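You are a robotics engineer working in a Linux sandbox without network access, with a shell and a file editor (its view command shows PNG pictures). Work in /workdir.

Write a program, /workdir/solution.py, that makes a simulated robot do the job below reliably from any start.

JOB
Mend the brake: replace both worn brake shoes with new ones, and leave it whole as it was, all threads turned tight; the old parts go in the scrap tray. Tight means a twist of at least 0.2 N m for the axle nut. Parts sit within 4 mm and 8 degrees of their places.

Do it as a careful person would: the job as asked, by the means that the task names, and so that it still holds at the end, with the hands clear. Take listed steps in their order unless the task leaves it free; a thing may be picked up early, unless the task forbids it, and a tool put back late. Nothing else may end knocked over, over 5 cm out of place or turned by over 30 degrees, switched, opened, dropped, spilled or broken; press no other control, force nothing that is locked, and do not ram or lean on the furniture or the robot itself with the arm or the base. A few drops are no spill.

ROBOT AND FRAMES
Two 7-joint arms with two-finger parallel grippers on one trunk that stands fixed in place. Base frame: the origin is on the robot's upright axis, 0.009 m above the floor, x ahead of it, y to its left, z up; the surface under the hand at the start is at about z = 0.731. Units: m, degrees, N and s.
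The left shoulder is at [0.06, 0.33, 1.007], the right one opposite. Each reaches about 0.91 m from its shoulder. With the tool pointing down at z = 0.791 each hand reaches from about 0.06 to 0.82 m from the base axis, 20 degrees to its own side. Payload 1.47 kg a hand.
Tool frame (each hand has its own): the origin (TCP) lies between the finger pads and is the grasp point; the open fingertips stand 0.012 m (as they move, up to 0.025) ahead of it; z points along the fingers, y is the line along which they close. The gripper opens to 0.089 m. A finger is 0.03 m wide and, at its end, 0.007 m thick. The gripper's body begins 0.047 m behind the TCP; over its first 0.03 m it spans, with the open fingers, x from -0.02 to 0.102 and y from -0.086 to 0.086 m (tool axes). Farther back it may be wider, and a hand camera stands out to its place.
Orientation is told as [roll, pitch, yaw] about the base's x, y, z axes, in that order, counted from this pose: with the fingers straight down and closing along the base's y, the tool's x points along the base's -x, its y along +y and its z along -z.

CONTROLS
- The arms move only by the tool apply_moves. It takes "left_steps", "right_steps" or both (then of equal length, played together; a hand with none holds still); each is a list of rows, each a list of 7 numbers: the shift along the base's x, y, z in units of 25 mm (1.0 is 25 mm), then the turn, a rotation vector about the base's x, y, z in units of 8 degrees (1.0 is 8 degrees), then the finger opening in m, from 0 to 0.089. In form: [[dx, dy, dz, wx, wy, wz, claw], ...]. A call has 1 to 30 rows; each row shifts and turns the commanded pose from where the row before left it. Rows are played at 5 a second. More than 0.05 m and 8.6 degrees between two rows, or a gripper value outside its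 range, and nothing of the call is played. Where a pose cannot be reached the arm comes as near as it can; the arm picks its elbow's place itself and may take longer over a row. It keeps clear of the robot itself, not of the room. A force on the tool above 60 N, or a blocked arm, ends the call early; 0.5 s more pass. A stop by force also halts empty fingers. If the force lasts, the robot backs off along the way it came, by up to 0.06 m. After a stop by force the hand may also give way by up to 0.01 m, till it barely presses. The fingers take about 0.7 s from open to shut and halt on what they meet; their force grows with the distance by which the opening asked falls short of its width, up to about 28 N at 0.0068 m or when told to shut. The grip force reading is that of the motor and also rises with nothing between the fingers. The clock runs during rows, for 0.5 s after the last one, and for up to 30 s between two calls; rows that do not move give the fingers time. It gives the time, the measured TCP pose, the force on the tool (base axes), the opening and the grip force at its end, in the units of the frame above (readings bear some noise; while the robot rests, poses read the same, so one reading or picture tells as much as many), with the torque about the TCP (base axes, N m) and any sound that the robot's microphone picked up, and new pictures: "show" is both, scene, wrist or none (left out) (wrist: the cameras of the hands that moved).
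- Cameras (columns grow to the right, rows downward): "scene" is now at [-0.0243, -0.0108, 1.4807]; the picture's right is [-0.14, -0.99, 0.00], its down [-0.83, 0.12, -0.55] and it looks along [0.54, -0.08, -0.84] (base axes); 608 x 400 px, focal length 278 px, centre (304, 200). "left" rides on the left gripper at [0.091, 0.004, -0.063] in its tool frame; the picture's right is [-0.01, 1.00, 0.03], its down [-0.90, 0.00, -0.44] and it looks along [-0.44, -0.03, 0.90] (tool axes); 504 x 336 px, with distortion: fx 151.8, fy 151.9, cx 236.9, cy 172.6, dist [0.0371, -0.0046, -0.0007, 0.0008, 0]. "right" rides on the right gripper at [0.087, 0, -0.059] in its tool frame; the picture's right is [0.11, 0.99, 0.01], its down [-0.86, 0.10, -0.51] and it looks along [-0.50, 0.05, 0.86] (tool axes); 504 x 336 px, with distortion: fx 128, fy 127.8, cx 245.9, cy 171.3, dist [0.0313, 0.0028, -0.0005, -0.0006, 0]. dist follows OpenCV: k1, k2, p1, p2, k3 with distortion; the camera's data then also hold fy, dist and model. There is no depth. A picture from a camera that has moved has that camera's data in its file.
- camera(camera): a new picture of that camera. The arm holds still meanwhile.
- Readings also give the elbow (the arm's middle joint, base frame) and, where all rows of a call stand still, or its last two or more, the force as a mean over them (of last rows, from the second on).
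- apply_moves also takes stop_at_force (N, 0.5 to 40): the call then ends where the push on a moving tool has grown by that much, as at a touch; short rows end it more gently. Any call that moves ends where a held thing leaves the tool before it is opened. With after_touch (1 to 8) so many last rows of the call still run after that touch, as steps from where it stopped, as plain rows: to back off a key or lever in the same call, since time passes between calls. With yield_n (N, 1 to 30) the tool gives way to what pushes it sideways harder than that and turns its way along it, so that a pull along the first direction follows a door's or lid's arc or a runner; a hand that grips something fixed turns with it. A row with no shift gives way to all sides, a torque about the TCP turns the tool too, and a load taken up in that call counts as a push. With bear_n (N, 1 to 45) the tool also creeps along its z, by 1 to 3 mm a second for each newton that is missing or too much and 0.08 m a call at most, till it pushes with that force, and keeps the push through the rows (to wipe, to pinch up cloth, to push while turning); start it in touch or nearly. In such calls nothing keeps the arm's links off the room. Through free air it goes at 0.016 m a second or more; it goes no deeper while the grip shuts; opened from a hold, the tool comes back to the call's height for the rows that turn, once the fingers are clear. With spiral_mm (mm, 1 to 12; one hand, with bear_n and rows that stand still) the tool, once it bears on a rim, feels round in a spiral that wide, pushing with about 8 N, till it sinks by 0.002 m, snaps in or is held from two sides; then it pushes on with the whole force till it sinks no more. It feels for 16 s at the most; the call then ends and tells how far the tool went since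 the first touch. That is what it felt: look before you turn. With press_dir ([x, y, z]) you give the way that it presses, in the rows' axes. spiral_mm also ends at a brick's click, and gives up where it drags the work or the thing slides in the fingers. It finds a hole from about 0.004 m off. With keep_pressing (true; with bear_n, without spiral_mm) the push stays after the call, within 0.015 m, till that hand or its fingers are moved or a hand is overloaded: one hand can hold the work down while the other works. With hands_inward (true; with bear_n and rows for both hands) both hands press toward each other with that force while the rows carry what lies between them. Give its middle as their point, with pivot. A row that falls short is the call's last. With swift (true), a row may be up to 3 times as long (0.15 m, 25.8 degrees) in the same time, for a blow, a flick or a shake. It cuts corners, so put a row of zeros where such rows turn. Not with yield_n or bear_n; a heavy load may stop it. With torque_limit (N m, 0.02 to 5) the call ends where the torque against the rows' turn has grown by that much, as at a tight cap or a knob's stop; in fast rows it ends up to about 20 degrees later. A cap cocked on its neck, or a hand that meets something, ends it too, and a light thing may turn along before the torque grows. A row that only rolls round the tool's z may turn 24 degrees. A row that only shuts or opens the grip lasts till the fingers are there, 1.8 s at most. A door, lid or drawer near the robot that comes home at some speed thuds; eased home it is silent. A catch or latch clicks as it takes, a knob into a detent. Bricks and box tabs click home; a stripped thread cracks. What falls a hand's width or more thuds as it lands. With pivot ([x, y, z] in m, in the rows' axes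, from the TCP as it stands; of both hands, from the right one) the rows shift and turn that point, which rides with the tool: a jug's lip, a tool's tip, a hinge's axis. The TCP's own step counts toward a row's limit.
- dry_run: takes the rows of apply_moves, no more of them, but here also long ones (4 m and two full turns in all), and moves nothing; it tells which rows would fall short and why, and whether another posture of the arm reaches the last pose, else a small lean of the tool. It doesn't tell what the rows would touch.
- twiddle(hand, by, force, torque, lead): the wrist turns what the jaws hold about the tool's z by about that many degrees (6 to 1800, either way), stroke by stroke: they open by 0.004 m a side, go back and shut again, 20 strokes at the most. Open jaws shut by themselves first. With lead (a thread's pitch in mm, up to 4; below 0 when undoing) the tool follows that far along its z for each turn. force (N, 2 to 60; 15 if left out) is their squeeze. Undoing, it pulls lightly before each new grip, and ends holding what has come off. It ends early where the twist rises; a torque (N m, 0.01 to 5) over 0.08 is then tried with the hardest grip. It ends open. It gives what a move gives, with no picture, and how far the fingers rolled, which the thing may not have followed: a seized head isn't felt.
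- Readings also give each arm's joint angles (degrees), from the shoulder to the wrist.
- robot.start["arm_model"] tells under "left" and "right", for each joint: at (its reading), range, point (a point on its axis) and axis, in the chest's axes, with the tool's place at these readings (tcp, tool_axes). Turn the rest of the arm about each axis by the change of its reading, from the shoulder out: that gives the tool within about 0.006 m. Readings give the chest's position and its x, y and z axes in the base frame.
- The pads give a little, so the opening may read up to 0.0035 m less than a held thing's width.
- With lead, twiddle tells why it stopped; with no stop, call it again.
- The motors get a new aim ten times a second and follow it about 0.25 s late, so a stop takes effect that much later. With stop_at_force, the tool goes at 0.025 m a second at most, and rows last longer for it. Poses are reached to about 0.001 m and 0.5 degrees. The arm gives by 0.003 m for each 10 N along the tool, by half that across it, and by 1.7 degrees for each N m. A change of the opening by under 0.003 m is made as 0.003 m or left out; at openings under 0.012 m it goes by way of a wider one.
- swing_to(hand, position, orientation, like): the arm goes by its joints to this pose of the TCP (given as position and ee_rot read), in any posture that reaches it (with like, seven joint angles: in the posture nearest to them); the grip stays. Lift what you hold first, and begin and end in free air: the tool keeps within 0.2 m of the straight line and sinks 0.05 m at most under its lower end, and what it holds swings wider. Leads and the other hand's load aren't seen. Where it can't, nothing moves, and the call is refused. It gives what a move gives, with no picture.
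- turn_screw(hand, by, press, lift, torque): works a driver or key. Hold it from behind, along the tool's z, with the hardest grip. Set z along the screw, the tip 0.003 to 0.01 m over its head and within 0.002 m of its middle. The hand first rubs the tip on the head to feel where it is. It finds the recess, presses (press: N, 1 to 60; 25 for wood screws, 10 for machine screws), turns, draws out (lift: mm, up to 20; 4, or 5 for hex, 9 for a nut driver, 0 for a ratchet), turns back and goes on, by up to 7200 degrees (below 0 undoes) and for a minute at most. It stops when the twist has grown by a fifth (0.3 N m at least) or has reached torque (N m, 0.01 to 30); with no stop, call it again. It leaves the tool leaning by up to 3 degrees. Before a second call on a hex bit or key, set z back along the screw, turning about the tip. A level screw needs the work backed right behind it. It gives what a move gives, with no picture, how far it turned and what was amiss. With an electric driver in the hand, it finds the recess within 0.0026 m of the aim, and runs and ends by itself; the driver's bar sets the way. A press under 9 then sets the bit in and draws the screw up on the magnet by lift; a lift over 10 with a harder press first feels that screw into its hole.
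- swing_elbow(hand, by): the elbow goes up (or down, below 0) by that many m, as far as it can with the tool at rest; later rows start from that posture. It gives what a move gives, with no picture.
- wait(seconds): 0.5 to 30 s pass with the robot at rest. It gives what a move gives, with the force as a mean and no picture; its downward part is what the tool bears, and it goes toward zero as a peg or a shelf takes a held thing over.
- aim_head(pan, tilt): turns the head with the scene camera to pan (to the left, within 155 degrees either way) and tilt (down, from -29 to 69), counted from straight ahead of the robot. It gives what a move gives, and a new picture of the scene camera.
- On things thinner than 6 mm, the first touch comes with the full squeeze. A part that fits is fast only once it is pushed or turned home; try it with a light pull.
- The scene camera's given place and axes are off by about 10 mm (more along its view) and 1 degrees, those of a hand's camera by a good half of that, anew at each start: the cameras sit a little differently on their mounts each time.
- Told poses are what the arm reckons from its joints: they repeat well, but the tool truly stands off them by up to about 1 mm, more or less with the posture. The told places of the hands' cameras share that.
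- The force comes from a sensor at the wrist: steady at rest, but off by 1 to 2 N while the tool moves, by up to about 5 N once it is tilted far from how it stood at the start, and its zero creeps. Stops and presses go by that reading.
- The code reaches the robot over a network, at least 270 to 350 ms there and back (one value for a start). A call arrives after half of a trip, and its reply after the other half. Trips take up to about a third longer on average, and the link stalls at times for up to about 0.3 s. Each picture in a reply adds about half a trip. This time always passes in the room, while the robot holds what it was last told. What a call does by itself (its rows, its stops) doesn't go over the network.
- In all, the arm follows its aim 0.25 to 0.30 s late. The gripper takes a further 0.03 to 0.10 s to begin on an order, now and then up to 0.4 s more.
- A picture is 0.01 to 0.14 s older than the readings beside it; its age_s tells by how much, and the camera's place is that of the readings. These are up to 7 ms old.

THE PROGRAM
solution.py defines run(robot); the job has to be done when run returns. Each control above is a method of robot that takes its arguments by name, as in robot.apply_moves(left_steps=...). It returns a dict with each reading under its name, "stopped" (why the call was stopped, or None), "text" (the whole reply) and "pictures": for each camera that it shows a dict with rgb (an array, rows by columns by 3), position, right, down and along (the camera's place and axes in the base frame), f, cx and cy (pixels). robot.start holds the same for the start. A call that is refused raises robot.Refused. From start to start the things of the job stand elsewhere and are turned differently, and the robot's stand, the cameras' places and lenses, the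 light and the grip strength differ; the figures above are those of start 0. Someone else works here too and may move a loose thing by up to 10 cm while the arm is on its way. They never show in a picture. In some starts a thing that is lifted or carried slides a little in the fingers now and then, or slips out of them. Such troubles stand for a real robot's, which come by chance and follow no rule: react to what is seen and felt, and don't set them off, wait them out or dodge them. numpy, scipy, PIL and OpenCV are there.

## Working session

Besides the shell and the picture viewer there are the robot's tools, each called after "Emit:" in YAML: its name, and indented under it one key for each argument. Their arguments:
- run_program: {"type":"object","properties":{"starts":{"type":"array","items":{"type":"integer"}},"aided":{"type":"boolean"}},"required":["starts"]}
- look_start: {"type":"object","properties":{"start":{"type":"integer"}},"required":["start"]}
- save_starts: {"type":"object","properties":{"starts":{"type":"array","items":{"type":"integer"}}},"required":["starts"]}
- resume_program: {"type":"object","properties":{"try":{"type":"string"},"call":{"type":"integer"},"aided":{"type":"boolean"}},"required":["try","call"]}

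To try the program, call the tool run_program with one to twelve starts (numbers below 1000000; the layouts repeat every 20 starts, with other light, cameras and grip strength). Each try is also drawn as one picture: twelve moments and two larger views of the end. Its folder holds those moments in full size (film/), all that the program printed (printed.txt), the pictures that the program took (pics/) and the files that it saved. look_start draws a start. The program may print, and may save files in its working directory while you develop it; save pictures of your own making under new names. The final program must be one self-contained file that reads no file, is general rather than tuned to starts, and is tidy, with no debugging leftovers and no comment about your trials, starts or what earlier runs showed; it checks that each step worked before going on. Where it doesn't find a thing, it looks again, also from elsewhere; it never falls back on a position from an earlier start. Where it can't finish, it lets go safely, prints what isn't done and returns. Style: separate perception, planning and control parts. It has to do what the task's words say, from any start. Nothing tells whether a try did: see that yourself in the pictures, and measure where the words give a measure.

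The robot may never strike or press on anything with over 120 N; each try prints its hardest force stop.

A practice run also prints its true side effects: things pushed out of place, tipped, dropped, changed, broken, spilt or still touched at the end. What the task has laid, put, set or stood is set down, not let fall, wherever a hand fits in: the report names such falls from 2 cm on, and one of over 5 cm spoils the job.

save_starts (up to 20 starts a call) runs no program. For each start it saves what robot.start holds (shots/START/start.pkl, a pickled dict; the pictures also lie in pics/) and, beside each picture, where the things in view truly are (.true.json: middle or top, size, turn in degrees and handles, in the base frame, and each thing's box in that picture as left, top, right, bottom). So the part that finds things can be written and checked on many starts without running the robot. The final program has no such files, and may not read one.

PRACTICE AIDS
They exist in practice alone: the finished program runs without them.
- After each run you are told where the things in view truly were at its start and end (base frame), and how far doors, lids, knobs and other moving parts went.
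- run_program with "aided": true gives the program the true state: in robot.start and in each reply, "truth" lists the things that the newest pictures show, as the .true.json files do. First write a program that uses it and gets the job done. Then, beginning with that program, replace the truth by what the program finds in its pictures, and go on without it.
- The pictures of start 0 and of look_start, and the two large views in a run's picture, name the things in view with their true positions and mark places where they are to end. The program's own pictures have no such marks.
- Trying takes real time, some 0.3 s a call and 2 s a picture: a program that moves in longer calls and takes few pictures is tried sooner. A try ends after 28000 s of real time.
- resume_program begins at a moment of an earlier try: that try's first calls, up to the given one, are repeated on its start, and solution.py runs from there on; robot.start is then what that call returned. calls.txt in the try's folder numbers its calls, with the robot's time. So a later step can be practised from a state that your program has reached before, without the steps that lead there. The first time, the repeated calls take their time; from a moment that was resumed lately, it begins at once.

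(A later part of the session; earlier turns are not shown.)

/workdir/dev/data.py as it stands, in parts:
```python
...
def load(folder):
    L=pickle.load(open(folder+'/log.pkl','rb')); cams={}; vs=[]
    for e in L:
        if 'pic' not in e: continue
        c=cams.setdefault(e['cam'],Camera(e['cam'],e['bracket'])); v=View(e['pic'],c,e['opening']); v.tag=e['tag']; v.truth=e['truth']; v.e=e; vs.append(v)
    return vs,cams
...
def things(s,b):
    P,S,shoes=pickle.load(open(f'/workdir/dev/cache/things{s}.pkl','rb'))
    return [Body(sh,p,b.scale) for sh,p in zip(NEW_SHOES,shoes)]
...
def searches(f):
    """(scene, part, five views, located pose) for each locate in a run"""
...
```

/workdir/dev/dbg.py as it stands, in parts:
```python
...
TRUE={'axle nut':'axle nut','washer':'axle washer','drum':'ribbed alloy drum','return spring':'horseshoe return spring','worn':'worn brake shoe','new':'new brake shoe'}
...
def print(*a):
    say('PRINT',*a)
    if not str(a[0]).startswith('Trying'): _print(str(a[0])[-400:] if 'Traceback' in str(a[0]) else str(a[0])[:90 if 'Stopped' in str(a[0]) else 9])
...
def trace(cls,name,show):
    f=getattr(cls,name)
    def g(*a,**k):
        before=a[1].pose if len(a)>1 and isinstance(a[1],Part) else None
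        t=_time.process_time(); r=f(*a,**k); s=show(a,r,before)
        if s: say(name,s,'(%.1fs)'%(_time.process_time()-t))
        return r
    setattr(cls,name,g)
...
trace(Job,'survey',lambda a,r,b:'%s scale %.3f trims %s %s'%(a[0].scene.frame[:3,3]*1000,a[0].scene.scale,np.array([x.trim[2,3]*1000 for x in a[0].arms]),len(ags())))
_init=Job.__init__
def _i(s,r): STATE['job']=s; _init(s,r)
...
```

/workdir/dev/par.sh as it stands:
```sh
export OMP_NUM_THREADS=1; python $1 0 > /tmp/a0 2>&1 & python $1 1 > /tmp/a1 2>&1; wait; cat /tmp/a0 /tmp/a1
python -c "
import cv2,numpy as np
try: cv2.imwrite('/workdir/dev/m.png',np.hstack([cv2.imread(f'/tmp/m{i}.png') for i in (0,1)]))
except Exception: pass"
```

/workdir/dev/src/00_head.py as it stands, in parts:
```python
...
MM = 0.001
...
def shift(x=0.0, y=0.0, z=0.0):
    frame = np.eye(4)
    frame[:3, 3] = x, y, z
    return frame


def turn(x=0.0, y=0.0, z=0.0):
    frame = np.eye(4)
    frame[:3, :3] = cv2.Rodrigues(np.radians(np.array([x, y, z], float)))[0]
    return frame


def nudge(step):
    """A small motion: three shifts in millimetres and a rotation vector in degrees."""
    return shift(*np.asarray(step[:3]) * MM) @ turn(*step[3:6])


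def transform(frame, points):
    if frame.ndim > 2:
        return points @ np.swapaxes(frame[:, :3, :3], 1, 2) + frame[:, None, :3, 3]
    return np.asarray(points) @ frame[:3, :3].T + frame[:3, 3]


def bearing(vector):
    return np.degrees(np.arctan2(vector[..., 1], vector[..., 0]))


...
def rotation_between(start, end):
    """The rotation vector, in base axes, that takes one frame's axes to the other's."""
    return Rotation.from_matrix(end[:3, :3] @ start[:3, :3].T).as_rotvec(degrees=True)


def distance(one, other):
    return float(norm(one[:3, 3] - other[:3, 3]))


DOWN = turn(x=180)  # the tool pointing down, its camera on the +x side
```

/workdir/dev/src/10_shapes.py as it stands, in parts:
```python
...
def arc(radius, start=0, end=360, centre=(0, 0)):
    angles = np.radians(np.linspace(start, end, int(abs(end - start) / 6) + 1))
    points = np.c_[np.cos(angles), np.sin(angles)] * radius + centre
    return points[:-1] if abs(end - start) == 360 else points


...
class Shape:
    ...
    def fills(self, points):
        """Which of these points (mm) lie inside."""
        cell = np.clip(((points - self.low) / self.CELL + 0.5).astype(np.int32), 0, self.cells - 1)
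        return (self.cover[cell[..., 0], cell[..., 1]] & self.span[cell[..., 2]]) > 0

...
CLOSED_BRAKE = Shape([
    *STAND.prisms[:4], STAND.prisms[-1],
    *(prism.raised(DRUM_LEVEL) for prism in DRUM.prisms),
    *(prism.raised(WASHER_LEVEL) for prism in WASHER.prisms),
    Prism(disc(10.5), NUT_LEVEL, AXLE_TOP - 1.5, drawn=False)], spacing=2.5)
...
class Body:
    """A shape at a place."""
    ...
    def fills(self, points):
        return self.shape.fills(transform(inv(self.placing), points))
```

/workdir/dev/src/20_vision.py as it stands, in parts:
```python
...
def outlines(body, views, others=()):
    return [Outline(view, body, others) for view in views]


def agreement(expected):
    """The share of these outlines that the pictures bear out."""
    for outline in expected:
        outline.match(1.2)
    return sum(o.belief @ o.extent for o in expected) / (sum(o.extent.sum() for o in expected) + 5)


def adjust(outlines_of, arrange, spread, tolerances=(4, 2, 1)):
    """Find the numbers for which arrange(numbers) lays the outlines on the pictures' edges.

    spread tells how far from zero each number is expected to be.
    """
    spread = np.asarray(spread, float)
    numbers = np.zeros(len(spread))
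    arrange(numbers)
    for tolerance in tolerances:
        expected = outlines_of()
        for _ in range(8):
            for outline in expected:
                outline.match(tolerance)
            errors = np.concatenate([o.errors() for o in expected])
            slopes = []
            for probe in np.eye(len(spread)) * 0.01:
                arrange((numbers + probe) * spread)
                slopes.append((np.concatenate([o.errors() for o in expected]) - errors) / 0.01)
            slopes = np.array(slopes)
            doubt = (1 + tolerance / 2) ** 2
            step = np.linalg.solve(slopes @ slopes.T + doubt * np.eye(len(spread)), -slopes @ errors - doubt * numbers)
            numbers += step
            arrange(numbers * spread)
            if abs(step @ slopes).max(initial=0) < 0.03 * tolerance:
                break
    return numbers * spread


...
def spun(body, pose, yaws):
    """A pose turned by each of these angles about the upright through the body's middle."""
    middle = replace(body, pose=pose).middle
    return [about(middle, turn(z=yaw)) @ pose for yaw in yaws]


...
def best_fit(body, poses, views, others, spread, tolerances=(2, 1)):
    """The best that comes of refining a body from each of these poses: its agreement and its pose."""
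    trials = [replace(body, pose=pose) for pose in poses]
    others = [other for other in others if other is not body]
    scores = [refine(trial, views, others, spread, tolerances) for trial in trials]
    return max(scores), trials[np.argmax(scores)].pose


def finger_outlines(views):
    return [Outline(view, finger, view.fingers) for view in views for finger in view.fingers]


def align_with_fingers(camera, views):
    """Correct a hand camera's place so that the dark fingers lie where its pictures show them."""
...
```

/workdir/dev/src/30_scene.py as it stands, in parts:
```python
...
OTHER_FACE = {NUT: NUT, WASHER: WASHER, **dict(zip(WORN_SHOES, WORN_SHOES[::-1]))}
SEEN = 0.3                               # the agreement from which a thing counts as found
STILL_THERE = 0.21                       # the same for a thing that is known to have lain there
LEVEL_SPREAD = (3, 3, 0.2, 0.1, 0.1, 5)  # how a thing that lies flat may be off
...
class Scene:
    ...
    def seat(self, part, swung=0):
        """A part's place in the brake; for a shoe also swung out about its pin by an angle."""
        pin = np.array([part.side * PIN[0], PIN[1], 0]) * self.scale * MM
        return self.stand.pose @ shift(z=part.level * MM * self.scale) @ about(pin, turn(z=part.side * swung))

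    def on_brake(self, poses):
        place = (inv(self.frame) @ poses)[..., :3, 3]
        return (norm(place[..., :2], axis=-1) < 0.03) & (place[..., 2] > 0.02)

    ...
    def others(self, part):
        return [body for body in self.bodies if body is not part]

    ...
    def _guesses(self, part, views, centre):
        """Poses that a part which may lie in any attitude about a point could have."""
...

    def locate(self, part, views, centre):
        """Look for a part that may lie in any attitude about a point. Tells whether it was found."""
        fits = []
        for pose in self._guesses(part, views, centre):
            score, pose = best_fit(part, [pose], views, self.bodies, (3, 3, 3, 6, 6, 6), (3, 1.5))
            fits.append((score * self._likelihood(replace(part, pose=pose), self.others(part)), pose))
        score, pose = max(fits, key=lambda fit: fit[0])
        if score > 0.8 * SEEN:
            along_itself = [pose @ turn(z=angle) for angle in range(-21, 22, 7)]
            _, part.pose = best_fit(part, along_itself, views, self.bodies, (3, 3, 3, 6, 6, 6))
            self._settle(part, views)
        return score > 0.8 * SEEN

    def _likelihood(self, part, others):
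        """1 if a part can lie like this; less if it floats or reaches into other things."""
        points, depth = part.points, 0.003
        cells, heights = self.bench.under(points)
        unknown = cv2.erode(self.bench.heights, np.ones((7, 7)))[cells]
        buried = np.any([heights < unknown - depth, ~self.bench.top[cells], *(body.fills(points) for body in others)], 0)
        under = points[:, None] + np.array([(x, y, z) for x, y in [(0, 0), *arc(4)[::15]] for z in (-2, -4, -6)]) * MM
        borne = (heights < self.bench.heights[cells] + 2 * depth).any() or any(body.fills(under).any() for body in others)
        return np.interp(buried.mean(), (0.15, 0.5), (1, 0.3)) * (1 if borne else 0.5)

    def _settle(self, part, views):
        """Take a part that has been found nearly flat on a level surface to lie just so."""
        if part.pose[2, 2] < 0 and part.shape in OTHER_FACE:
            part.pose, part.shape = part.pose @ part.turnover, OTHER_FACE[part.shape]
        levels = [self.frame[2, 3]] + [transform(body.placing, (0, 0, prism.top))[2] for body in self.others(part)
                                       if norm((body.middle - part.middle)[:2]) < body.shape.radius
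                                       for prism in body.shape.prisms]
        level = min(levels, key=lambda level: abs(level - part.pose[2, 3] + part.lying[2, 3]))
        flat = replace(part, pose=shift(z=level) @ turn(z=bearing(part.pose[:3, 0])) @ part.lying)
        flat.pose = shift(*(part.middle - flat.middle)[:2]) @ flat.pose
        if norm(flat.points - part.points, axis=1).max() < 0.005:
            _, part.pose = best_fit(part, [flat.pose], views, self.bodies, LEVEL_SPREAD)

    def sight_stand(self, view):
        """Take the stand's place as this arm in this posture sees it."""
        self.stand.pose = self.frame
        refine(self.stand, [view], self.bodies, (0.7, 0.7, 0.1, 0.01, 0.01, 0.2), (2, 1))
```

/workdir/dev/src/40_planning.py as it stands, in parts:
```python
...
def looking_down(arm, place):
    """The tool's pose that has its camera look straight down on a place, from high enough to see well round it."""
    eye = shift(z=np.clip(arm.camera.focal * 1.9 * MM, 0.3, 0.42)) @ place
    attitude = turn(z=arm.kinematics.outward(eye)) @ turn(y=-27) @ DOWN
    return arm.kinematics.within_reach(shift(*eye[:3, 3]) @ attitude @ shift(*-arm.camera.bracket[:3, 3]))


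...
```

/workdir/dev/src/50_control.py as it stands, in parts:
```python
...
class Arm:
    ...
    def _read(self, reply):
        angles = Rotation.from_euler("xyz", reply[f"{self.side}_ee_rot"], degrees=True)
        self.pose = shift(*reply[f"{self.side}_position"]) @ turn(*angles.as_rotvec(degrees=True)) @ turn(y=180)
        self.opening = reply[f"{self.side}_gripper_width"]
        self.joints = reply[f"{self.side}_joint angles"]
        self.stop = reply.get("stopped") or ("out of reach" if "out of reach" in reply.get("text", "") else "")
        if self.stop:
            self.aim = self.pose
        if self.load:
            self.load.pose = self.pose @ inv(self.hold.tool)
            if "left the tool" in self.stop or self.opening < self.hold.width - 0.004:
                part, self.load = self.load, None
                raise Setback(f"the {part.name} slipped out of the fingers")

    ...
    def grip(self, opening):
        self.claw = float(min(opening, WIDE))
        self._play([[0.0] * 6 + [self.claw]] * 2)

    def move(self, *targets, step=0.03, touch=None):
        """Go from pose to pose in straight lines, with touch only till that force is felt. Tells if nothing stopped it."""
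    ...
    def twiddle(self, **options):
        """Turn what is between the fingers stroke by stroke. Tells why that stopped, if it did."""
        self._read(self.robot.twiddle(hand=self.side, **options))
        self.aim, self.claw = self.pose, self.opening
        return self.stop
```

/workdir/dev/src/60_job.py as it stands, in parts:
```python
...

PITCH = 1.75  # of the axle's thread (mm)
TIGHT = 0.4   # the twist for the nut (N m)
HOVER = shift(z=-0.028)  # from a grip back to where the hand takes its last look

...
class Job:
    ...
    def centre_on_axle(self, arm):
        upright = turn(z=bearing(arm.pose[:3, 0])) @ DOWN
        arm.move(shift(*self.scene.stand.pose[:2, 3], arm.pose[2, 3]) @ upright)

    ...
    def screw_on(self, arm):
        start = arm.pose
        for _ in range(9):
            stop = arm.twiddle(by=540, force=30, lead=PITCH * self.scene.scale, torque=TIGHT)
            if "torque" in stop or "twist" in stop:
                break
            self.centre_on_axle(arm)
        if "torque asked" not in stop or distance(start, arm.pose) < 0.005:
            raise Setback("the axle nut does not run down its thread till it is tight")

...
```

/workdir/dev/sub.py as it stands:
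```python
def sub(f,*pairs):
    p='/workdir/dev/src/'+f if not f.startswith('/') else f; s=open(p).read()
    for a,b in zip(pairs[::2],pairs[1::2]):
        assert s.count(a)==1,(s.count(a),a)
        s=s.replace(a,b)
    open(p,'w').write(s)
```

```bash
cd /workdir/dev; cat > v8.py <<'EOF'
from data import *
def together(camera,views,brake,spread,tols):
    pose, scale, correction = brake.pose, brake.scale, camera.correction
    def arrange(numbers):
        camera.correction = correction @ nudge(numbers[:6])
        brake.pose, brake.scale = pose @ nudge([*numbers[6:9], 0, 0, numbers[9]]), scale + numbers[10]
    adjust(lambda: outlines(brake, views) + finger_outlines(views), arrange, (3, 3, 4, 0.7, 0.7, 0.7, *spread),tols)
    return agreement(outlines(brake,views))
rng=np.random.default_rng(0)
for f in (['029_start28','029_start35','029_start20'],['029_start25','029_start21','029_start36'])[int(sys.argv[1])]:
    f='/workdir/runs/'+f
    allv,cams=load(f)
    L=pickle.load(open(f+'/log.pkl','rb'))[-1]
    for vs in (allv[1:7],allv[7:13]):
        cam=vs[0].camera; align_with_fingers(cam,vs); c0=cam.correction
        print(f[-2:],cam.name,'fingers-only off by',(inv(L['corr'][cam.name])@c0)[:3,3]*1000,rotation_between(L['corr'][cam.name],c0))
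        for tols in ((3,1.5,1),(8,4,2,1),(14,7,3,1.5)):
            r=[];t=time.time()
            for sc in (0.93,0.97,1.01):
              for dz in (-4,4):
                b=Body(CLOSED_BRAKE,shift(*rng.normal(size=2)*0.002,dz*MM)@L['frame'],sc); cam.correction=c0
                r.append(together(cam,vs,b,(3,3,5,2,0.03),tols))
            print('   ',tols,np.array(r),'%.1fs'%((time.time()-t)/6),flush=True)
EOF
bash par.sh v8.py
```

```text
28 left fingers-only off by [-0.08 -1.01  0.29] [-0.63 -0.02 -0.23]
    (3, 1.5, 1) [0.34 0.33 0.5  0.5  0.5  0.5 ] 1.5s
    (8, 4, 2, 1) [0.5 0.5 0.5 0.5 0.5 0.5] 1.8s
    (14, 7, 3, 1.5) [0.5 0.5 0.5 0.5 0.5 0.5] 1.7s
28 right fingers-only off by [-0.89  0.9  -0.98] [ 0.72  0.33 -0.18]
    (3, 1.5, 1) [0.32 0.33 0.47 0.37 0.47 0.3 ] 1.8s
    (8, 4, 2, 1) [0.47 0.47 0.47 0.47 0.47 0.47] 1.9s
    (14, 7, 3, 1.5) [0.47 0.47 0.47 0.47 0.47 0.47] 1.7s
35 left fingers-only off by [-0.37  0.23 -0.11] [ 0.12  0.05 -0.38]
    (3, 1.5, 1) [0.49 0.49 0.49 0.49 0.49 0.49] 1.5s
    (8, 4, 2, 1) [0.49 0.49 0.49 0.49 0.49 0.49] 1.7s
    (14, 7, 3, 1.5) [0.48 0.48 0.48 0.48 0.48 0.48] 1.5s
35 right fingers-only off by [ 0.3  -0.02 -0.03] [-0.02 -0.16 -0.02]
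    (3, 1.5, 1) [0.36 0.43 0.43 0.43 0.43 0.43] 1.7s
    (8, 4, 2, 1) [0.43 0.43 0.43 0.43 0.43 0.43] 1.8s
    (14, 7, 3, 1.5) [0.43 0.43 0.43 0.43 0.43 0.43] 1.7s
20 left fingers-only off by [-0.21  0.18 -0.19] [ 0.18  0.02 -0.17]
    (3, 1.5, 1) [0.36 0.56 0.56 0.56 0.56 0.56] 1.7s
    (8, 4, 2, 1) [0.56 0.56 0.56 0.56 0.56 0.56] 1.5s
    (14, 7, 3, 1.5) [0.56 0.56 0.56 0.56 0.56 0.56] 1.6s
20 right fingers-only off by [-0.01  0.81 -0.36] [0.46 0.03 0.07]
    (3, 1.5, 1) [0.48 0.48 0.48 0.48 0.47 0.48] 1.6s
    (8, 4, 2, 1) [0.48 0.48 0.48 0.48 0.47 0.48] 1.8s
    (14, 7, 3, 1.5) [0.47 0.47 0.47 0.47 0.47 0.47] 1.7s
25 right fingers-only off by [ 0.13 -0.33  0.11] [-0.15 -0.16 -0.18]
    (3, 1.5, 1) [0.46 0.46 0.46 0.45 0.46 0.44] 1.6s
    (8, 4, 2, 1) [0.46 0.46 0.46 0.46 0.46 0.46] 1.8s
    (14, 7, 3, 1.5) [0.46 0.46 0.46 0.46 0.46 0.46] 1.6s
25 left fingers-only off by [ 0.2  -0.14  0.11] [-0.11 -0.15 -0.12]
    (3, 1.5, 1) [0.5  0.5  0.5  0.5  0.33 0.23] 1.7s
    (8, 4, 2, 1) [0.5  0.5  0.5  0.5  0.5  0.31] 2.2s
    (14, 7, 3, 1.5) [0.5 0.5 0.5 0.5 0.5 0.5] 1.9s
21 right fingers-only off by [-0.53  0.66 -0.39] [ 0.53  0.3  -0.03]
    (3, 1.5, 1) [0.56 0.4  0.56 0.5  0.56 0.56] 1.6s
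    (8, 4, 2, 1) [0.56 0.5  0.56 0.5  0.56 0.56] 1.8s
    (14, 7, 3, 1.5) [0.56 0.56 0.56 0.56 0.56 0.56] 1.6s
21 left fingers-only off by [-0.15  0.31 -0.57] [0.33 0.11 0.02]
    (3, 1.5, 1) [0.4  0.37 0.54 0.54 0.54 0.54] 1.6s
    (8, 4, 2, 1) [0.54 0.54 0.54 0.54 0.54 0.54] 1.7s
    (14, 7, 3, 1.5) [0.54 0.54 0.54 0.54 0.54 0.54] 1.7s
36 left fingers-only off by [-0.28 -0.17  0.12] [-0.13  0.14 -0.08]
    (3, 1.5, 1) [0.56 0.56 0.56 0.56 0.56 0.34] 1.5s
    (8, 4, 2, 1) [0.56 0.56 0.56 0.56 0.56 0.56] 1.9s
    (14, 7, 3, 1.5) [0.56 0.56 0.56 0.56 0.56 0.56] 1.8s
36 right fingers-only off by [-0.03  0.24 -0.14] [0.16 0.01 0.01]
    (3, 1.5, 1) [0.52 0.52 0.52 0.52 0.43 0.23] 1.6s
    (8, 4, 2, 1) [0.52 0.52 0.52 0.52 0.52 0.34] 1.9s
    (14, 7, 3, 1.5) [0.52 0.52 0.52 0.52 0.52 0.52] 1.8s
```

```bash
cd /workdir/dev; python - <<'EOF'
from sub import sub
sub('30_scene.py','''*spread),
           (3, 1.5, 1))''','''*spread),
           (14, 7, 3, 1.5, 1))''')
sub('40_planning.py','turn(y=-27) @ DOWN','turn(y=-33) @ DOWN','has its camera look straight down on a place','has its camera look down on a place')
EOF
cat > /workdir/solution.py <<'EOF'
import numpy as np
def run(robot):
    s='right'
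    def show(tag,r): print(tag,(r.get('stopped') or '')[:70],r[s+'_position'][2],r[s+'_ee_rot'][2],r[s+'_torque'][2],r[s+'_gripper_width'],r[s+'_finger_force'],r.get('fingers rolled'))
    for i in range(4):
        r=robot.twiddle(hand=s,by=540,force=30,lead=1.74,torque=0.26); show('tw',r)
        if r['stopped']: break
    print([k for k in r if not k.startswith(('left','right'))])
    r=robot.apply_moves(right_steps=[[0]*7]*2); show('grip',r)
    for i in range(22):
        r=robot.apply_moves(right_steps=[[0,0,0,0,0,-3/8,0],[0]*7]); show('%d'%i,r)
EOF
```

```text
(no output)
```

Emit:
resume_program:
  try: "runs/029_start21"
  call: 466
  aided: true

```text
start 21: the program ran to its end; ended at 1502 s after 25 calls; force stops 0; side effects: bk nut is still touched; picture: runs/030_start21/film.png
truly, at the start (base frame, m): new brake shoe middle [0.562, -0.285, 0.756], turned -84.0 degrees; new brake shoe middle [0.393, -0.12, 0.756], turned -82.0 degrees; ribbed alloy drum middle [0.508, -0.027, 0.81], turned -95.0 degrees; axle washer middle [0.508, -0.027, 0.844], turned -95.0 degrees; axle nut middle [0.508, -0.027, 0.854], turned 36.0 degrees; scrap top [0.519, 0.182, 0.748], turned -109.0 degrees; cylinder barrel middle [0.379, -0.347, 0.784], turned -92.0 degrees; scrap tray middle [0.519, 0.182, 0.759], turned -109.0 degrees; cylinder head middle [0.504, -0.462, 0.766], turned -115.0 degrees; dowel pin middle [0.376, -0.513, 0.768], turned -95.0 degrees; head washer middle [0.326, -0.509, 0.776], turned -95.0 degrees
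truly, at the end (base frame, m): new brake shoe middle [0.504, -0.058, 0.79], turned -95.0 degrees; new brake shoe middle [0.51, 0.005, 0.79], turned 85.0 degrees; ribbed alloy drum middle [0.509, -0.026, 0.81], turned -95.0 degrees; axle washer middle [0.508, -0.026, 0.844], turned -58.0 degrees; axle nut middle [0.508, -0.027, 0.852], turned -115.0 degrees; worn brake shoe middle [0.534, 0.231, 0.76], turned -109.0 degrees; worn brake shoe middle [0.508, 0.143, 0.76], turned -111.0 degrees; scrap top [0.519, 0.182, 0.748], turned -109.0 degrees; scrap tray middle [0.519, 0.182, 0.759], turned -109.0 degrees; brake leaflet middle [0.805, 0.021, 0.879], turned -81.0 degrees; cylinder barrel middle [0.379, -0.347, 0.784], turned -92.0 degrees
tw  0.8735 174.9 0.02 0.0291 0.1 540.0
tw the twist at the wrist rose to the torque asked for 0.8734 155.3 0.02 0.0291 0.0 10.0
['stopped', 'text', 'time_s', 'chest position', 'chest axes', 'head pan, tilt', 'fingers rolled', 'strokes', 'truth', 'pictures']
grip  0.8734 155.3 0.05 0.0189 28.1 None
0  0.8734 153.0 0.38 0.0192 28.2 None
1  0.8734 149.9 0.34 0.0195 28.3 None
2  0.8734 146.7 0.32 0.0204 28.1 None
3  0.8734 143.5 0.28 0.0207 28.1 None
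4  0.8734 140.7 0.23 0.0207 28.0 None
5  0.8733 137.6 0.23 0.0213 28.2 None
6  0.8733 134.6 0.19 0.0213 27.9 None
7  0.8733 131.4 0.21 0.0216 28.1 None
8  0.8733 128.4 0.17 0.0216 27.7 None
9  0.8733 125.4 0.08 0.0216 28.1 None
10  0.8733 122.5 0.1 0.0216 28.3 None
11  0.8732 119.2 0.04 0.0216 27.6 None
12  0.8733 116.2 0.01 0.0216 27.9 None
13  0.8733 113.1 -0.01 0.0213 28.2 None
14  0.8733 110.1 -0.06 0.0207 28.2 None
15  0.8733 107.0 -0.07 0.0204 28.4 None
16  0.8733 104.1 -0.09 0.0201 27.7 None
17  0.8733 101.0 -0.11 0.0195 28.0 None
18  0.8733 97.8 -0.15 0.0192 28.0 None
19  0.8733 95.5 0.12 0.0189 27.6 None
20  0.8733 92.7 0.38 0.0192 27.7 None
21  0.8733 89.7 0.35 0.0195 28.2 None
```

```bash
cd /workdir/dev; python - <<'EOF'
from sub import sub
sub('50_control.py','''        self.joints = reply[f"{self.side}_joint angles"]
''','''        self.joints, self.torque = reply[f"{self.side}_joint angles"], reply[f"{self.side}_torque"]
''','''        self.aim, self.claw = self.pose, self.opening
        return self.stop
''','''        self.aim, self.claw = self.pose, self.opening
        return self.stop

    def tighten(self, torque):
        """Shut the fingers and turn them clockwise, bit by bit, till they feel this torque. Tells the most they felt."""
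        idle, felt = self.torque[2], [0.0]
        self.grip(0)
        while max(felt) < torque and len(felt) < 26:
            self.move(self.aim @ turn(z=2.5))
            felt.append(self.torque[2] - idle)
        return max(felt)
''')
sub('60_job.py','''PITCH = 1.75  # of the axle's thread (mm)
TIGHT = 0.4   # the twist for the nut (N m)
HOVER''','''PITCH = 1.75             # of the axle's thread (mm)
TIGHT, FIRM = 0.23, 0.3  # the least twist that will do for the nut, and the twist aimed at (N m)
HOVER''','''        start = arm.pose
        for _ in range(9):
            stop = arm.twiddle(by=540, force=30, lead=PITCH * self.scene.scale, torque=TIGHT)
            if "torque" in stop or "twist" in stop:
                break
            self.centre_on_axle(arm)
        if "torque asked" not in stop or distance(start, arm.pose) < 0.005:
''','''        start = arm.pose
        for _ in range(8):
            if "twist" in arm.twiddle(by=540, force=30, lead=PITCH * self.scene.scale, torque=TIGHT):
                break
            self.centre_on_axle(arm)
        if start[2, 3] - arm.pose[2, 3] < 0.005 or arm.tighten(FIRM) < TIGHT:
''')
sub('/workdir/dev/dbg.py','_init=Job.__init__','''trace(Arm,'tighten',lambda a,r,b:'%.2f'%r)
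trace(Arm,'feel',lambda a,r,b:len(a)>3 and a[3]==0.0015 and a[0].load and '%s %s short %.1f'%(traceback.extract_stack()[-3].name,a[0].load.name,r*1000-(4 if traceback.extract_stack()[-3].name=='insert' else 6)))
_init=Job.__init__''')
EOF
grep -h "twiddle" ../runs/02[5689]*/trace.txt | sed 's/.*STOP //; s/\[.*//; s/[0-9.]* N m//' | sort | uniq -c
cat > d2.py <<'EOF'
# features of the dumped candidates
from data import *
import os
exec(open('dbg.py').read().split('def say')[0])
def centre_of(part): return transform(part.placing,{'washer':(0,0,2.5),'axle nut':(0,0,5.5),'drum':(0,0,31.2),'return spring':(0,-4.7,8)}.get(part.name) or (part.side*(32 if 'new' in part.name else 30.7),0,12))
def cases(sel=lambda d:True):
    D=[pickle.load(open(x,'rb')) for x in sorted(glob.glob('cache/loc/*.pkl'))]; D=[d for d in D if sel(d)]
    for f in sorted({d['f'] for d in D}):
        for S,p,views,got in searches(f):
            for d in D:
                if d['f']==f and d['n']==views[-1].e['n']:
                    q=[q for q in S.parts if q.name==d['name']][0]; keep=p.pose,p.shape,q.pose,q.shape
                    if q is not p: p.pose,p.shape=got.pose,got.shape
                    T=[t for v in views for t in v.truth or [] if t['name']==(TRUE.get(q.name) or TRUE[q.name.split()[0]])]
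                    sib=[s for s in S.parts if s is not q and s.name[:4]==q.name[:4]]
                    T=[t for t in T if not any(norm(centre_of(s)-t['centre'])<0.006 for s in sib)]
                    yield d,S,q,views,(T[-1] if T else None)
                    q.pose,q.shape=keep[2:]; p.pose,p.shape=keep[:2]
EOF
cat > v8.py <<'EOF'
from d2 import *
def feats(S,q,views):
    O=outlines(q,views,S.others(q)); ag=agreement(O)
    uniq=bal=nb=cnt=0
    per=[]
    for o in O:
        if not len(o.points): per.append(0); continue
        _,i,c=np.unique(np.rint(o.targets),axis=0,return_inverse=True,return_counts=True)
        w=o.belief*o.extent
        z=(o.normals@(1,1j))**2
        bal+=w.sum()-abs(w@z); nb+=o.extent.sum()
        per.append(w.sum()/(o.extent.sum()+5))
    free=sum(len(o.points) for o in outlines(q,views))+1
    return ag,bal/(nb+5),sum(len(o.points) for o in O)/free,np.sort(per)[1],S._likelihood(q,S.others(q)),nb
R=[]
for d,S,q,views,t in cases():
    rows=[]
    for s,pose in d['fits']:
        b=replace(q,pose=pose)
        if s<0.15: continue
        S2=S; keep=q.pose; q.pose=pose
        rows.append((norm(centre_of(b)-t['centre'])*1000 if t else 999,np.degrees(np.arccos(pose[2,2].clip(-1,1))),*feats(S,q,views))); q.pose=keep
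    rows=np.array(rows).reshape(-1,8); good=rows[rows[:,0]<3.5]; bad=rows[rows[:,0]>12]
    best=lambda r:r[(r[:,2]*r[:,6]).argmax()] if len(r) else None
    g,b=best(good),best(bad)
    F=lambda r:'-'*38 if r is None else 'tilt %3.0f ag %.2f bal %.2f vis %.1f p2 %.2f L %.1f'%tuple(r[1:7])
    print(d['f'][-11:],d['n'],'%-7s'%d['name'][:7],'*' if d['own'] else ' ','%3.0f/%3s'%(norm((t['centre']-d['centre'])[:2])*1000,t['tilt']) if t else '   none','|',F(g),'|',F(b),flush=True)
EOF
python v8.py
```

```text
    236  
     40 it has come off its thread and is still held 
     30 it turns too hard, or the strokes slip, at about  
      7 the grip shut on nothing 
      7 the jaws are shut, and hold nothing 
     35 the twist at the wrist rose to the torque asked for 
025_start13 266 axle nu *  99/  0 | tilt 176 ag 0.50 bal 0.43 vis 1.0 p2 0.46 L 1.0 | tilt   2 ag 0.20 bal 0.11 vis 0.8 p2 0.18 L 1.0
025_start13 266 washer    192/  0 | -------------------------------------- | tilt 109 ag 0.25 bal 0.03 vis 0.9 p2 0.23 L 1.0
025_start13 276 axle nu *   1/  0 | tilt   2 ag 0.45 bal 0.40 vis 1.0 p2 0.43 L 1.0 | tilt   9 ag 0.21 bal 0.11 vis 0.8 p2 0.13 L 1.0
025_start13 276 return    185/  7 | -------------------------------------- | tilt   4 ag 0.20 bal 0.12 vis 0.6 p2 0.17 L 0.7
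/025_start2 230 new rig *  33/  0 | tilt   1 ag 0.56 bal 0.42 vis 1.0 p2 0.52 L 1.0 | tilt 178 ag 0.39 bal 0.24 vis 1.0 p2 0.35 L 1.0
/025_start2 230 worn le   427/180 | -------------------------------------- | tilt  82 ag 0.26 bal 0.02 vis 1.0 p2 0.20 L 1.0
/025_start6 305 drum    *  22/  0 | tilt   1 ag 0.56 bal 0.51 vis 1.0 p2 0.54 L 1.0 | tilt 179 ag 0.56 bal 0.46 vis 1.0 p2 0.54 L 1.0
/025_start6 305 washer    271/  0 | -------------------------------------- | tilt  72 ag 0.34 bal 0.02 vis 1.0 p2 0.13 L 1.0
026_start10 347 return       none | -------------------------------------- | tilt  95 ag 0.23 bal 0.06 vis 1.0 p2 0.21 L 1.0
026_start10 347 washer  *  62/  0 | tilt 179 ag 0.58 bal 0.54 vis 1.0 p2 0.55 L 1.0 | tilt  81 ag 0.27 bal 0.13 vis 1.0 p2 0.20 L 0.3
026_start10 357 drum       90/  0 | tilt   0 ag 0.55 bal 0.48 vis 1.0 p2 0.54 L 1.0 | tilt 175 ag 0.45 bal 0.36 vis 0.9 p2 0.43 L 1.0
026_start10 357 washer  *  38/  0 | tilt   1 ag 0.62 bal 0.58 vis 1.0 p2 0.60 L 1.0 | tilt  60 ag 0.29 bal 0.17 vis 1.0 p2 0.25 L 0.3
026_start13 101 axle nu * 123/  0 | tilt 177 ag 0.52 bal 0.42 vis 1.0 p2 0.48 L 1.0 | --------------------------------------
026_start13 101 worn le      none | -------------------------------------- | tilt 130 ag 0.30 bal 0.02 vis 1.0 p2 0.19 L 0.9
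026_start13 111 axle nu *   2/  0 | tilt   5 ag 0.45 bal 0.39 vis 1.0 p2 0.44 L 1.0 | tilt   6 ag 0.18 bal 0.08 vis 0.7 p2 0.08 L 0.9
026_start13 111 new lef   228/180 | -------------------------------------- | tilt  96 ag 0.35 bal 0.02 vis 1.0 p2 0.26 L 1.0
026_start16 170 new lef   161/180 | tilt   2 ag 0.48 bal 0.31 vis 1.0 p2 0.43 L 1.0 | tilt   1 ag 0.30 bal 0.14 vis 1.0 p2 0.26 L 1.0
026_start16 170 worn le *   1/180 | tilt   1 ag 0.44 bal 0.31 vis 0.9 p2 0.43 L 1.0 | tilt 178 ag 0.36 bal 0.23 vis 0.9 p2 0.34 L 1.0
026_start18 95 axle nu *   8/  0 | tilt   8 ag 0.42 bal 0.36 vis 1.0 p2 0.39 L 1.0 | tilt   3 ag 0.20 bal 0.09 vis 0.6 p2 0.00 L 0.3
026_start18 95 new lef   118/180 | tilt   1 ag 0.47 bal 0.30 vis 1.0 p2 0.40 L 1.0 | tilt 178 ag 0.37 bal 0.18 vis 0.8 p2 0.33 L 1.0
026_start18 351 drum    *   1/  0 | tilt   1 ag 0.56 bal 0.52 vis 1.0 p2 0.55 L 1.0 | tilt 180 ag 0.57 bal 0.49 vis 1.0 p2 0.54 L 0.9
026_start18 351 new lef   161/180 | tilt 172 ag 0.40 bal 0.19 vis 0.9 p2 0.38 L 1.0 | tilt   5 ag 0.29 bal 0.12 vis 0.5 p2 0.26 L 1.0
/026_start7 173 drum      246/  0 | -------------------------------------- | tilt   1 ag 0.16 bal 0.13 vis 1.0 p2 0.14 L 1.0
/026_start7 173 worn le *  31/ 90 | tilt  90 ag 0.56 bal 0.16 vis 1.0 p2 0.55 L 1.0 | tilt  93 ag 0.40 bal 0.09 vis 1.0 p2 0.38 L 1.0
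/026_start7 203 axle nu   383/  0 | -------------------------------------- | tilt   2 ag 0.25 bal 0.13 vis 0.8 p2 0.00 L 1.0
/026_start7 203 worn le *   7/  0 | tilt 179 ag 0.49 bal 0.37 vis 1.0 p2 0.43 L 1.0 | tilt   2 ag 0.36 bal 0.23 vis 1.0 p2 0.33 L 0.9
/026_start7 262 drum      297/  0 | -------------------------------------- | tilt   4 ag 0.18 bal 0.12 vis 1.0 p2 0.15 L 1.0
/026_start7 262 new rig *  86/  0 | tilt   1 ag 0.64 bal 0.44 vis 1.0 p2 0.60 L 1.0 | tilt 179 ag 0.47 bal 0.25 vis 1.0 p2 0.42 L 1.0
/026_start7 272 new rig *  68/  0 | tilt   1 ag 0.64 bal 0.43 vis 1.0 p2 0.64 L 1.0 | tilt   2 ag 0.47 bal 0.26 vis 1.0 p2 0.43 L 1.0
/026_start7 272 return    388/  7 | -------------------------------------- | tilt 132 ag 0.31 bal 0.04 vis 1.0 p2 0.15 L 1.0
/026_start7 340 washer  *   1/  0 | tilt   3 ag 0.61 bal 0.58 vis 1.0 p2 0.54 L 1.0 | tilt  88 ag 0.43 bal 0.04 vis 0.9 p2 0.35 L 1.0
/026_start7 340 worn ri   152/  0 | tilt   2 ag 0.44 bal 0.26 vis 0.9 p2 0.43 L 0.9 | tilt 177 ag 0.38 bal 0.20 vis 0.9 p2 0.36 L 1.0
028_start21 193 worn le   194/180 | -------------------------------------- | tilt 177 ag 0.43 bal 0.31 vis 0.9 p2 0.43 L 1.0
028_start21 193 worn ri *   1/  0 | tilt 175 ag 0.36 bal 0.26 vis 0.9 p2 0.36 L 1.0 | tilt  28 ag 0.53 bal 0.02 vis 1.0 p2 0.00 L 1.0
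028_start21 206 axle nu   321/  0 | -------------------------------------- | tilt 101 ag 0.39 bal 0.11 vis 0.6 p2 0.29 L 1.0
028_start21 206 worn ri * 212/  0 | -------------------------------------- | tilt  82 ag 0.30 bal 0.02 vis 1.0 p2 0.21 L 1.0
028_start21 228 new lef   328/180 | -------------------------------------- | tilt   2 ag 0.16 bal 0.08 vis 1.0 p2 0.15 L 1.0
028_start21 228 worn ri * 316/  0 | -------------------------------------- | tilt  82 ag 0.28 bal 0.02 vis 1.0 p2 0.24 L 1.0
028_start21 238 new lef   377/180 | -------------------------------------- | tilt   1 ag 0.17 bal 0.10 vis 1.0 p2 0.00 L 1.0
028_start21 238 worn ri * 358/  0 | -------------------------------------- | tilt  91 ag 0.26 bal 0.03 vis 1.0 p2 0.23 L 1.0
028_start21 248 new lef   234/180 | -------------------------------------- | tilt 135 ag 0.24 bal 0.03 vis 1.0 p2 0.11 L 1.0
028_start21 248 worn ri * 207/  0 | -------------------------------------- | tilt  89 ag 0.21 bal 0.02 vis 1.0 p2 0.14 L 1.0
028_start21 258 new rig   589/  0 | -------------------------------------- | tilt   1 ag 0.40 bal 0.14 vis 0.6 p2 0.00 L 1.0
028_start21 258 worn ri * 356/  0 | -------------------------------------- | tilt  87 ag 0.28 bal 0.04 vis 1.0 p2 0.23 L 1.0
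028_start21 268 new lef   301/180 | -------------------------------------- | tilt   4 ag 0.16 bal 0.05 vis 1.0 p2 0.11 L 1.0
028_start21 268 worn ri * 296/  0 | -------------------------------------- | tilt  89 ag 0.31 bal 0.03 vis 1.0 p2 0.27 L 1.0
028_start21 287 worn le   200/180 | -------------------------------------- | tilt 178 ag 0.37 bal 0.17 vis 0.8 p2 0.34 L 1.0
028_start21 287 worn ri * 336/  0 | -------------------------------------- | tilt  90 ag 0.29 bal 0.03 vis 1.0 p2 0.27 L 1.0
028_start23 199 drum      147/  0 | tilt   0 ag 0.58 bal 0.45 vis 1.0 p2 0.54 L 1.0 | tilt 178 ag 0.62 bal 0.43 vis 1.0 p2 0.58 L 1.0
028_start23 199 worn ri *   2/  0 | tilt   1 ag 0.42 bal 0.32 vis 0.9 p2 0.39 L 1.0 | tilt   2 ag 0.36 bal 0.26 vis 0.9 p2 0.35 L 1.0
028_start23 223 drum      148/  0 | tilt   0 ag 0.58 bal 0.45 vis 1.0 p2 0.55 L 1.0 | tilt 178 ag 0.62 bal 0.43 vis 1.0 p2 0.58 L 1.0
028_start23 223 worn ri *   3/  0 | tilt 177 ag 0.42 bal 0.32 vis 0.9 p2 0.38 L 1.0 | tilt 178 ag 0.36 bal 0.26 vis 0.9 p2 0.36 L 1.0
028_start31 115 return       none | -------------------------------------- | tilt  45 ag 0.25 bal 0.13 vis 1.0 p2 0.23 L 0.3
028_start31 115 washer  *   0/  0 | tilt   2 ag 0.44 bal 0.38 vis 0.7 p2 0.41 L 1.0 | tilt  91 ag 0.40 bal 0.02 vis 1.0 p2 0.29 L 1.0
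028_start31 125 drum      109/  0 | tilt   0 ag 0.55 bal 0.45 vis 1.0 p2 0.50 L 1.0 | tilt 172 ag 0.45 bal 0.34 vis 0.9 p2 0.43 L 1.0
028_start31 125 washer  * 108/  0 | tilt   3 ag 0.49 bal 0.37 vis 0.7 p2 0.45 L 0.8 | tilt  73 ag 0.37 bal 0.03 vis 1.0 p2 0.21 L 1.0
028_start32 191 new lef   118/180 | tilt   1 ag 0.54 bal 0.41 vis 1.0 p2 0.45 L 1.0 | tilt 178 ag 0.39 bal 0.25 vis 1.0 p2 0.34 L 1.0
028_start32 191 worn ri *   2/  0 | tilt   3 ag 0.40 bal 0.30 vis 0.9 p2 0.37 L 0.9 | tilt  40 ag 0.43 bal 0.02 vis 0.9 p2 0.08 L 1.0
028_start32 201 axle nu   260/  0 | -------------------------------------- | tilt 114 ag 0.28 bal 0.03 vis 1.0 p2 0.15 L 1.0
028_start32 201 worn ri * 216/  0 | -------------------------------------- | tilt 172 ag 0.36 bal 0.16 vis 0.7 p2 0.21 L 0.9
028_start32 223 drum      200/  0 | -------------------------------------- | tilt 178 ag 0.45 bal 0.28 vis 1.0 p2 0.41 L 0.9
028_start32 223 worn ri *  13/  0 | tilt 177 ag 0.41 bal 0.30 vis 0.9 p2 0.38 L 0.9 | tilt   6 ag 0.31 bal 0.20 vis 0.7 p2 0.30 L 0.9
028_start32 233 new rig   224/  0 | -------------------------------------- | tilt  11 ag 0.30 bal 0.14 vis 0.7 p2 0.20 L 0.8
028_start32 233 worn ri * 233/  0 | -------------------------------------- | tilt  11 ag 0.18 bal 0.06 vis 0.7 p2 0.00 L 1.0
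028_start32 367 axle nu   272/  0 | -------------------------------------- | tilt   3 ag 0.25 bal 0.18 vis 1.0 p2 0.24 L 0.9
028_start32 367 drum    *  93/  0 | tilt   0 ag 0.51 bal 0.46 vis 1.0 p2 0.50 L 1.0 | tilt 178 ag 0.49 bal 0.40 vis 1.0 p2 0.49 L 1.0
028_start32 377 drum    *   1/  0 | tilt   0 ag 0.57 bal 0.55 vis 1.0 p2 0.56 L 1.0 | tilt 180 ag 0.55 bal 0.48 vis 1.0 p2 0.53 L 1.0
028_start32 377 washer    199/  0 | -------------------------------------- | tilt 119 ag 0.43 bal 0.03 vis 1.0 p2 0.28 L 1.0
028_start34 193 worn le   194/180 | -------------------------------------- | tilt  35 ag 0.34 bal 0.03 vis 0.9 p2 0.00 L 1.0
028_start34 193 worn ri *   1/  0 | tilt 176 ag 0.35 bal 0.26 vis 0.9 p2 0.32 L 1.0 | tilt  34 ag 0.33 bal 0.04 vis 1.0 p2 0.00 L 1.0
028_start34 216 new lef   118/180 | tilt   1 ag 0.53 bal 0.36 vis 1.0 p2 0.49 L 1.0 | tilt 179 ag 0.41 bal 0.24 vis 1.0 p2 0.37 L 1.0
028_start34 216 worn ri *   4/  0 | tilt 179 ag 0.40 bal 0.30 vis 0.9 p2 0.37 L 1.0 | tilt 146 ag 0.33 bal 0.03 vis 1.0 p2 0.00 L 1.0
```

```bash
cd /workdir/dev; python - <<'EOF'
import re
p='src/30_scene.py'; s=open(p).read()
a=s.index('    def locate(self'); b=s.index('    def sight_stand')
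s=s[:a]+'''    def locate(self, part, views, centre):
        """Look for a part that may lie in any attitude about a point. Tells whether it was found."""
        others = self.others(part)

        def best(poses, spread=(3, 3, 3, 6, 6, 6)):
            trials = [replace(part, pose=best_fit(part, [pose], views, others, spread, (3, 1.5))[1]) for pose in poses]
            merits = [clarity(outlines(trial, views, others)) * self._likelihood(trial, others) for trial in trials]
            return max(merits), trials[np.argmax(merits)]

        _, found = best(self._guesses(part, views, centre))
        merit, found = best([found.pose @ end @ turn(z=angle) for angle in range(-21, 22, 7)
                             for end in (np.eye(4), turn(z=180) @ part.turnover)])
        flat_merit, flat = best(self._laid_flat(found, others), LEVEL_SPREAD)
        if max(merit, flat_merit) < CLEAR:
            return False
        part.pose = flat.pose if flat_merit > 0.85 * merit else found.pose
        if part.pose[2, 2] < 0 and part.shape in OTHER_FACE:
            part.pose, part.shape = part.pose @ part.turnover, OTHER_FACE[part.shape]
        return True

    def _likelihood(self, part, others):
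        """1 if a part can lie like this; less if it floats or reaches into other things."""
        points, depth = part.points, 0.003
        cells, heights = self.bench.under(points)
        unknown = cv2.erode(self.bench.heights, np.ones((7, 7)))[cells]
        buried = np.any([heights < unknown - depth, ~self.bench.top[cells], *(body.fills(points) for body in others)], 0)
        under = points[:, None] + np.array([(x, y, z) for x, y in [(0, 0), *arc(4)[::15]] for z in (-2, -4, -6)]) * MM
        borne = (heights < self.bench.heights[cells] + 2 * depth).any() or any(b.fills(under).any() for b in others)
        return np.interp(buried.mean(), (0.15, 0.5), (1, 0.3)) * (1 if borne and heights.min() > -2 * depth else 0.5)

    def _laid_flat(self, part, others):
        """Poses of a part at its place, but flat on the nearest level surface."""
        face = part.turnover if part.pose[2, 2] < 0 else np.eye(4)
        lying = np.eye(4) if self.on_brake(part.pose) or part.pose[2, 2] < 0 else part.lying
        flat = replace(part, pose=turn(z=bearing((part.pose @ face)[:3, 0])) @ lying @ face)
        x, y, z = part.middle - flat.middle
        levels = [self.frame[2, 3], self.seat(part)[2, 3]] + [
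            transform(body.placing, (0, 0, prism.top))[2] for body in others for prism in body.shape.prisms
            if norm((body.middle - part.middle)[:2]) < body.shape.radius]
        return spun(part, shift(x, y, min(levels, key=lambda level: abs(level - z))) @ flat.pose, (0, -20, 20))

'''+s[b:]
s=s.replace('''STILL_THERE = 0.21  ''','''CLEAR = 0.25                             # the clarity from which a thing in an unknown attitude does
STILL_THERE = 0.21  ''').replace("# the same for a thing that is known","# the agreement for a thing that is known")
open(p,'w').write(s)
from sub import sub
sub('20_vision.py','''def adjust(''','''def clarity(expected):
    """Like agreement, but a body that is mostly hidden, or borne out only along one direction, counts for little."""
    share = agreement(expected)
    support = [o.belief * o.extent for o in expected]
    one_way = sum(abs(weights @ (o.normals @ (1, 1j)) ** 2) for weights, o in zip(support, expected))
    shown = np.mean([len(o.points) / len(o.body.shape.rims) for o in expected])
    return share * np.sqrt(1 - one_way / (sum(map(np.sum, support)) + 1e-6)) * np.interp(shown, (0.1, 0.35), (0.5, 1))


def adjust(''')
EOF
cat > v8.py <<'EOF'
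from d2 import *
import lib
for i,(d,S,q,views,t) in enumerate(cases()):
    if i%2!=int(sys.argv[1]): continue
    S._guesses=lambda *a:[p for s,p in d['fits'] if s>0.2] or [d['fits'][-1][1]]
    t0=time.time(); r=S.locate(q,views,d['centre']); O=outlines(q,views,S.others(q))
    print(d['f'][-11:],d['n'],'%-7s'%d['name'][:7],'%3.0f/%3s'%(norm((t['centre']-d['centre'])[:2])*1000,t['tilt']) if t else '   none',r and 'err %.1f tilt %.0f cl %.2f shown %.2f L %.2f'%(norm(centre_of(q)-t['centre'])*1000 if t else 999,np.degrees(np.arccos(q.pose[2,2].clip(-1,1))),clarity(O),np.mean([len(o.points) / len(o.body.shape.rims) for o in O]),S._likelihood(q,S.others(q))),'%.0fs'%(time.time()-t0),flush=True)
EOF
bash par.sh v8.py | grep -v -E " [2-9][0-9][0-9]/.* False|none False"
```

```text
025_start13 266 axle nu  99/  0 err 1.7 tilt 0 cl 0.43 shown 0.98 L 1.00 5s
025_start13 276 axle nu   1/  0 err 1.7 tilt 0 cl 0.41 shown 0.99 L 1.00 4s
/025_start2 230 new rig  33/  0 err 1.3 tilt 0 cl 0.48 shown 0.68 L 1.00 11s
/025_start6 305 drum     22/  0 err 0.3 tilt 0 cl 0.54 shown 0.50 L 1.00 11s
026_start10 357 drum     90/  0 err 0.7 tilt 0 cl 0.51 shown 0.44 L 1.00 15s
026_start13 101 axle nu 123/  0 err 1.5 tilt 0 cl 0.46 shown 0.97 L 1.00 4s
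026_start13 111 axle nu   2/  0 err 1.5 tilt 0 cl 0.40 shown 1.00 L 1.00 3s
026_start16 170 new lef 161/180 err 1.8 tilt 0 cl 0.38 shown 0.46 L 1.00 12s
026_start18 95 axle nu   8/  0 err 1.6 tilt 0 cl 0.35 shown 0.98 L 1.00 3s
026_start18 351 drum      1/  0 err 0.5 tilt 0 cl 0.54 shown 0.52 L 1.00 10s
/026_start7 272 new rig  68/  0 err 2.0 tilt 0 cl 0.53 shown 0.67 L 1.00 11s
/026_start7 340 washer    1/  0 err 0.7 tilt 0 cl 0.59 shown 0.82 L 1.00 3s
028_start21 193 worn le 194/180 err 195.8 tilt 0 cl 0.35 shown 0.60 L 0.78 13s
028_start21 287 worn le 200/180 err 6.4 tilt 2 cl 0.27 shown 0.45 L 0.98 6s
028_start23 199 drum    147/  0 err 2.5 tilt 0 cl 0.54 shown 0.50 L 1.00 14s
028_start23 223 drum    148/  0 err 2.5 tilt 0 cl 0.54 shown 0.50 L 1.00 10s
028_start31 125 drum    109/  0 err 0.9 tilt 0 cl 0.49 shown 0.46 L 1.00 18s
028_start32 191 new lef 118/180 err 2.5 tilt 0 cl 0.47 shown 0.69 L 1.00 14s
028_start32 377 drum      1/  0 err 0.9 tilt 0 cl 0.56 shown 0.52 L 1.00 10s
028_start34 193 worn le 194/180 False 11s
028_start34 216 new lef 118/180 err 0.8 tilt 0 cl 0.43 shown 0.65 L 1.00 17s
025_start13 266 washer  192/  0 False 6s
025_start13 276 return  185/  7 False 5s
026_start10 347 washer   62/  0 err 1.3 tilt 0 cl 0.56 shown 0.81 L 1.00 3s
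026_start10 357 washer   38/  0 err 1.4 tilt 0 cl 0.60 shown 0.82 L 1.00 4s
026_start16 170 worn le   1/180 err 1.6 tilt 0 cl 0.38 shown 0.59 L 1.00 15s
026_start18 95 new lef 118/180 err 1.5 tilt 0 cl 0.38 shown 0.63 L 1.00 13s
026_start18 351 new lef 161/180 err 0.9 tilt 0 cl 0.37 shown 0.45 L 0.72 12s
/026_start7 173 worn le  31/ 90 err 1.5 tilt 90 cl 0.30 shown 0.71 L 1.00 12s
/026_start7 203 worn le   7/  0 err 1.0 tilt 0 cl 0.42 shown 0.68 L 1.00 10s
/026_start7 262 new rig  86/  0 err 2.2 tilt 0 cl 0.53 shown 0.62 L 1.00 9s
/026_start7 340 worn ri 152/  0 err 2.2 tilt 0 cl 0.31 shown 0.61 L 0.81 17s
028_start21 193 worn ri   1/  0 err 2.0 tilt 0 cl 0.32 shown 0.62 L 0.81 13s
028_start23 199 worn ri   2/  0 err 2.8 tilt 1 cl 0.36 shown 0.60 L 1.00 17s
028_start23 223 worn ri   3/  0 err 2.6 tilt 0 cl 0.38 shown 0.60 L 0.78 16s
028_start31 115 washer    0/  0 err 1.1 tilt 2 cl 0.41 shown 0.59 L 1.00 6s
028_start31 125 washer  108/  0 err 0.6 tilt 4 cl 0.43 shown 0.47 L 0.69 6s
028_start32 191 worn ri   2/  0 err 6.2 tilt 0 cl 0.31 shown 0.59 L 0.74 15s
028_start32 201 worn ri 216/  0 err 1.0 tilt 0 cl 0.31 shown 0.33 L 0.78 8s
028_start32 223 worn ri  13/  0 err 1.4 tilt 0 cl 0.34 shown 0.61 L 0.81 12s
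028_start32 233 worn ri 233/  0 err 1.0 tilt 0 cl 0.27 shown 0.31 L 0.78 7s
028_start32 367 drum     93/  0 err 1.0 tilt 0 cl 0.48 shown 0.48 L 1.00 12s
028_start32 377 washer  199/  0 False 4s
028_start34 193 worn ri   1/  0 err 5.0 tilt 0 cl 0.32 shown 0.56 L 1.00 15s
028_start34 216 worn ri   4/  0 err 1.8 tilt 0 cl 0.34 shown 0.60 L 0.78 12s
```

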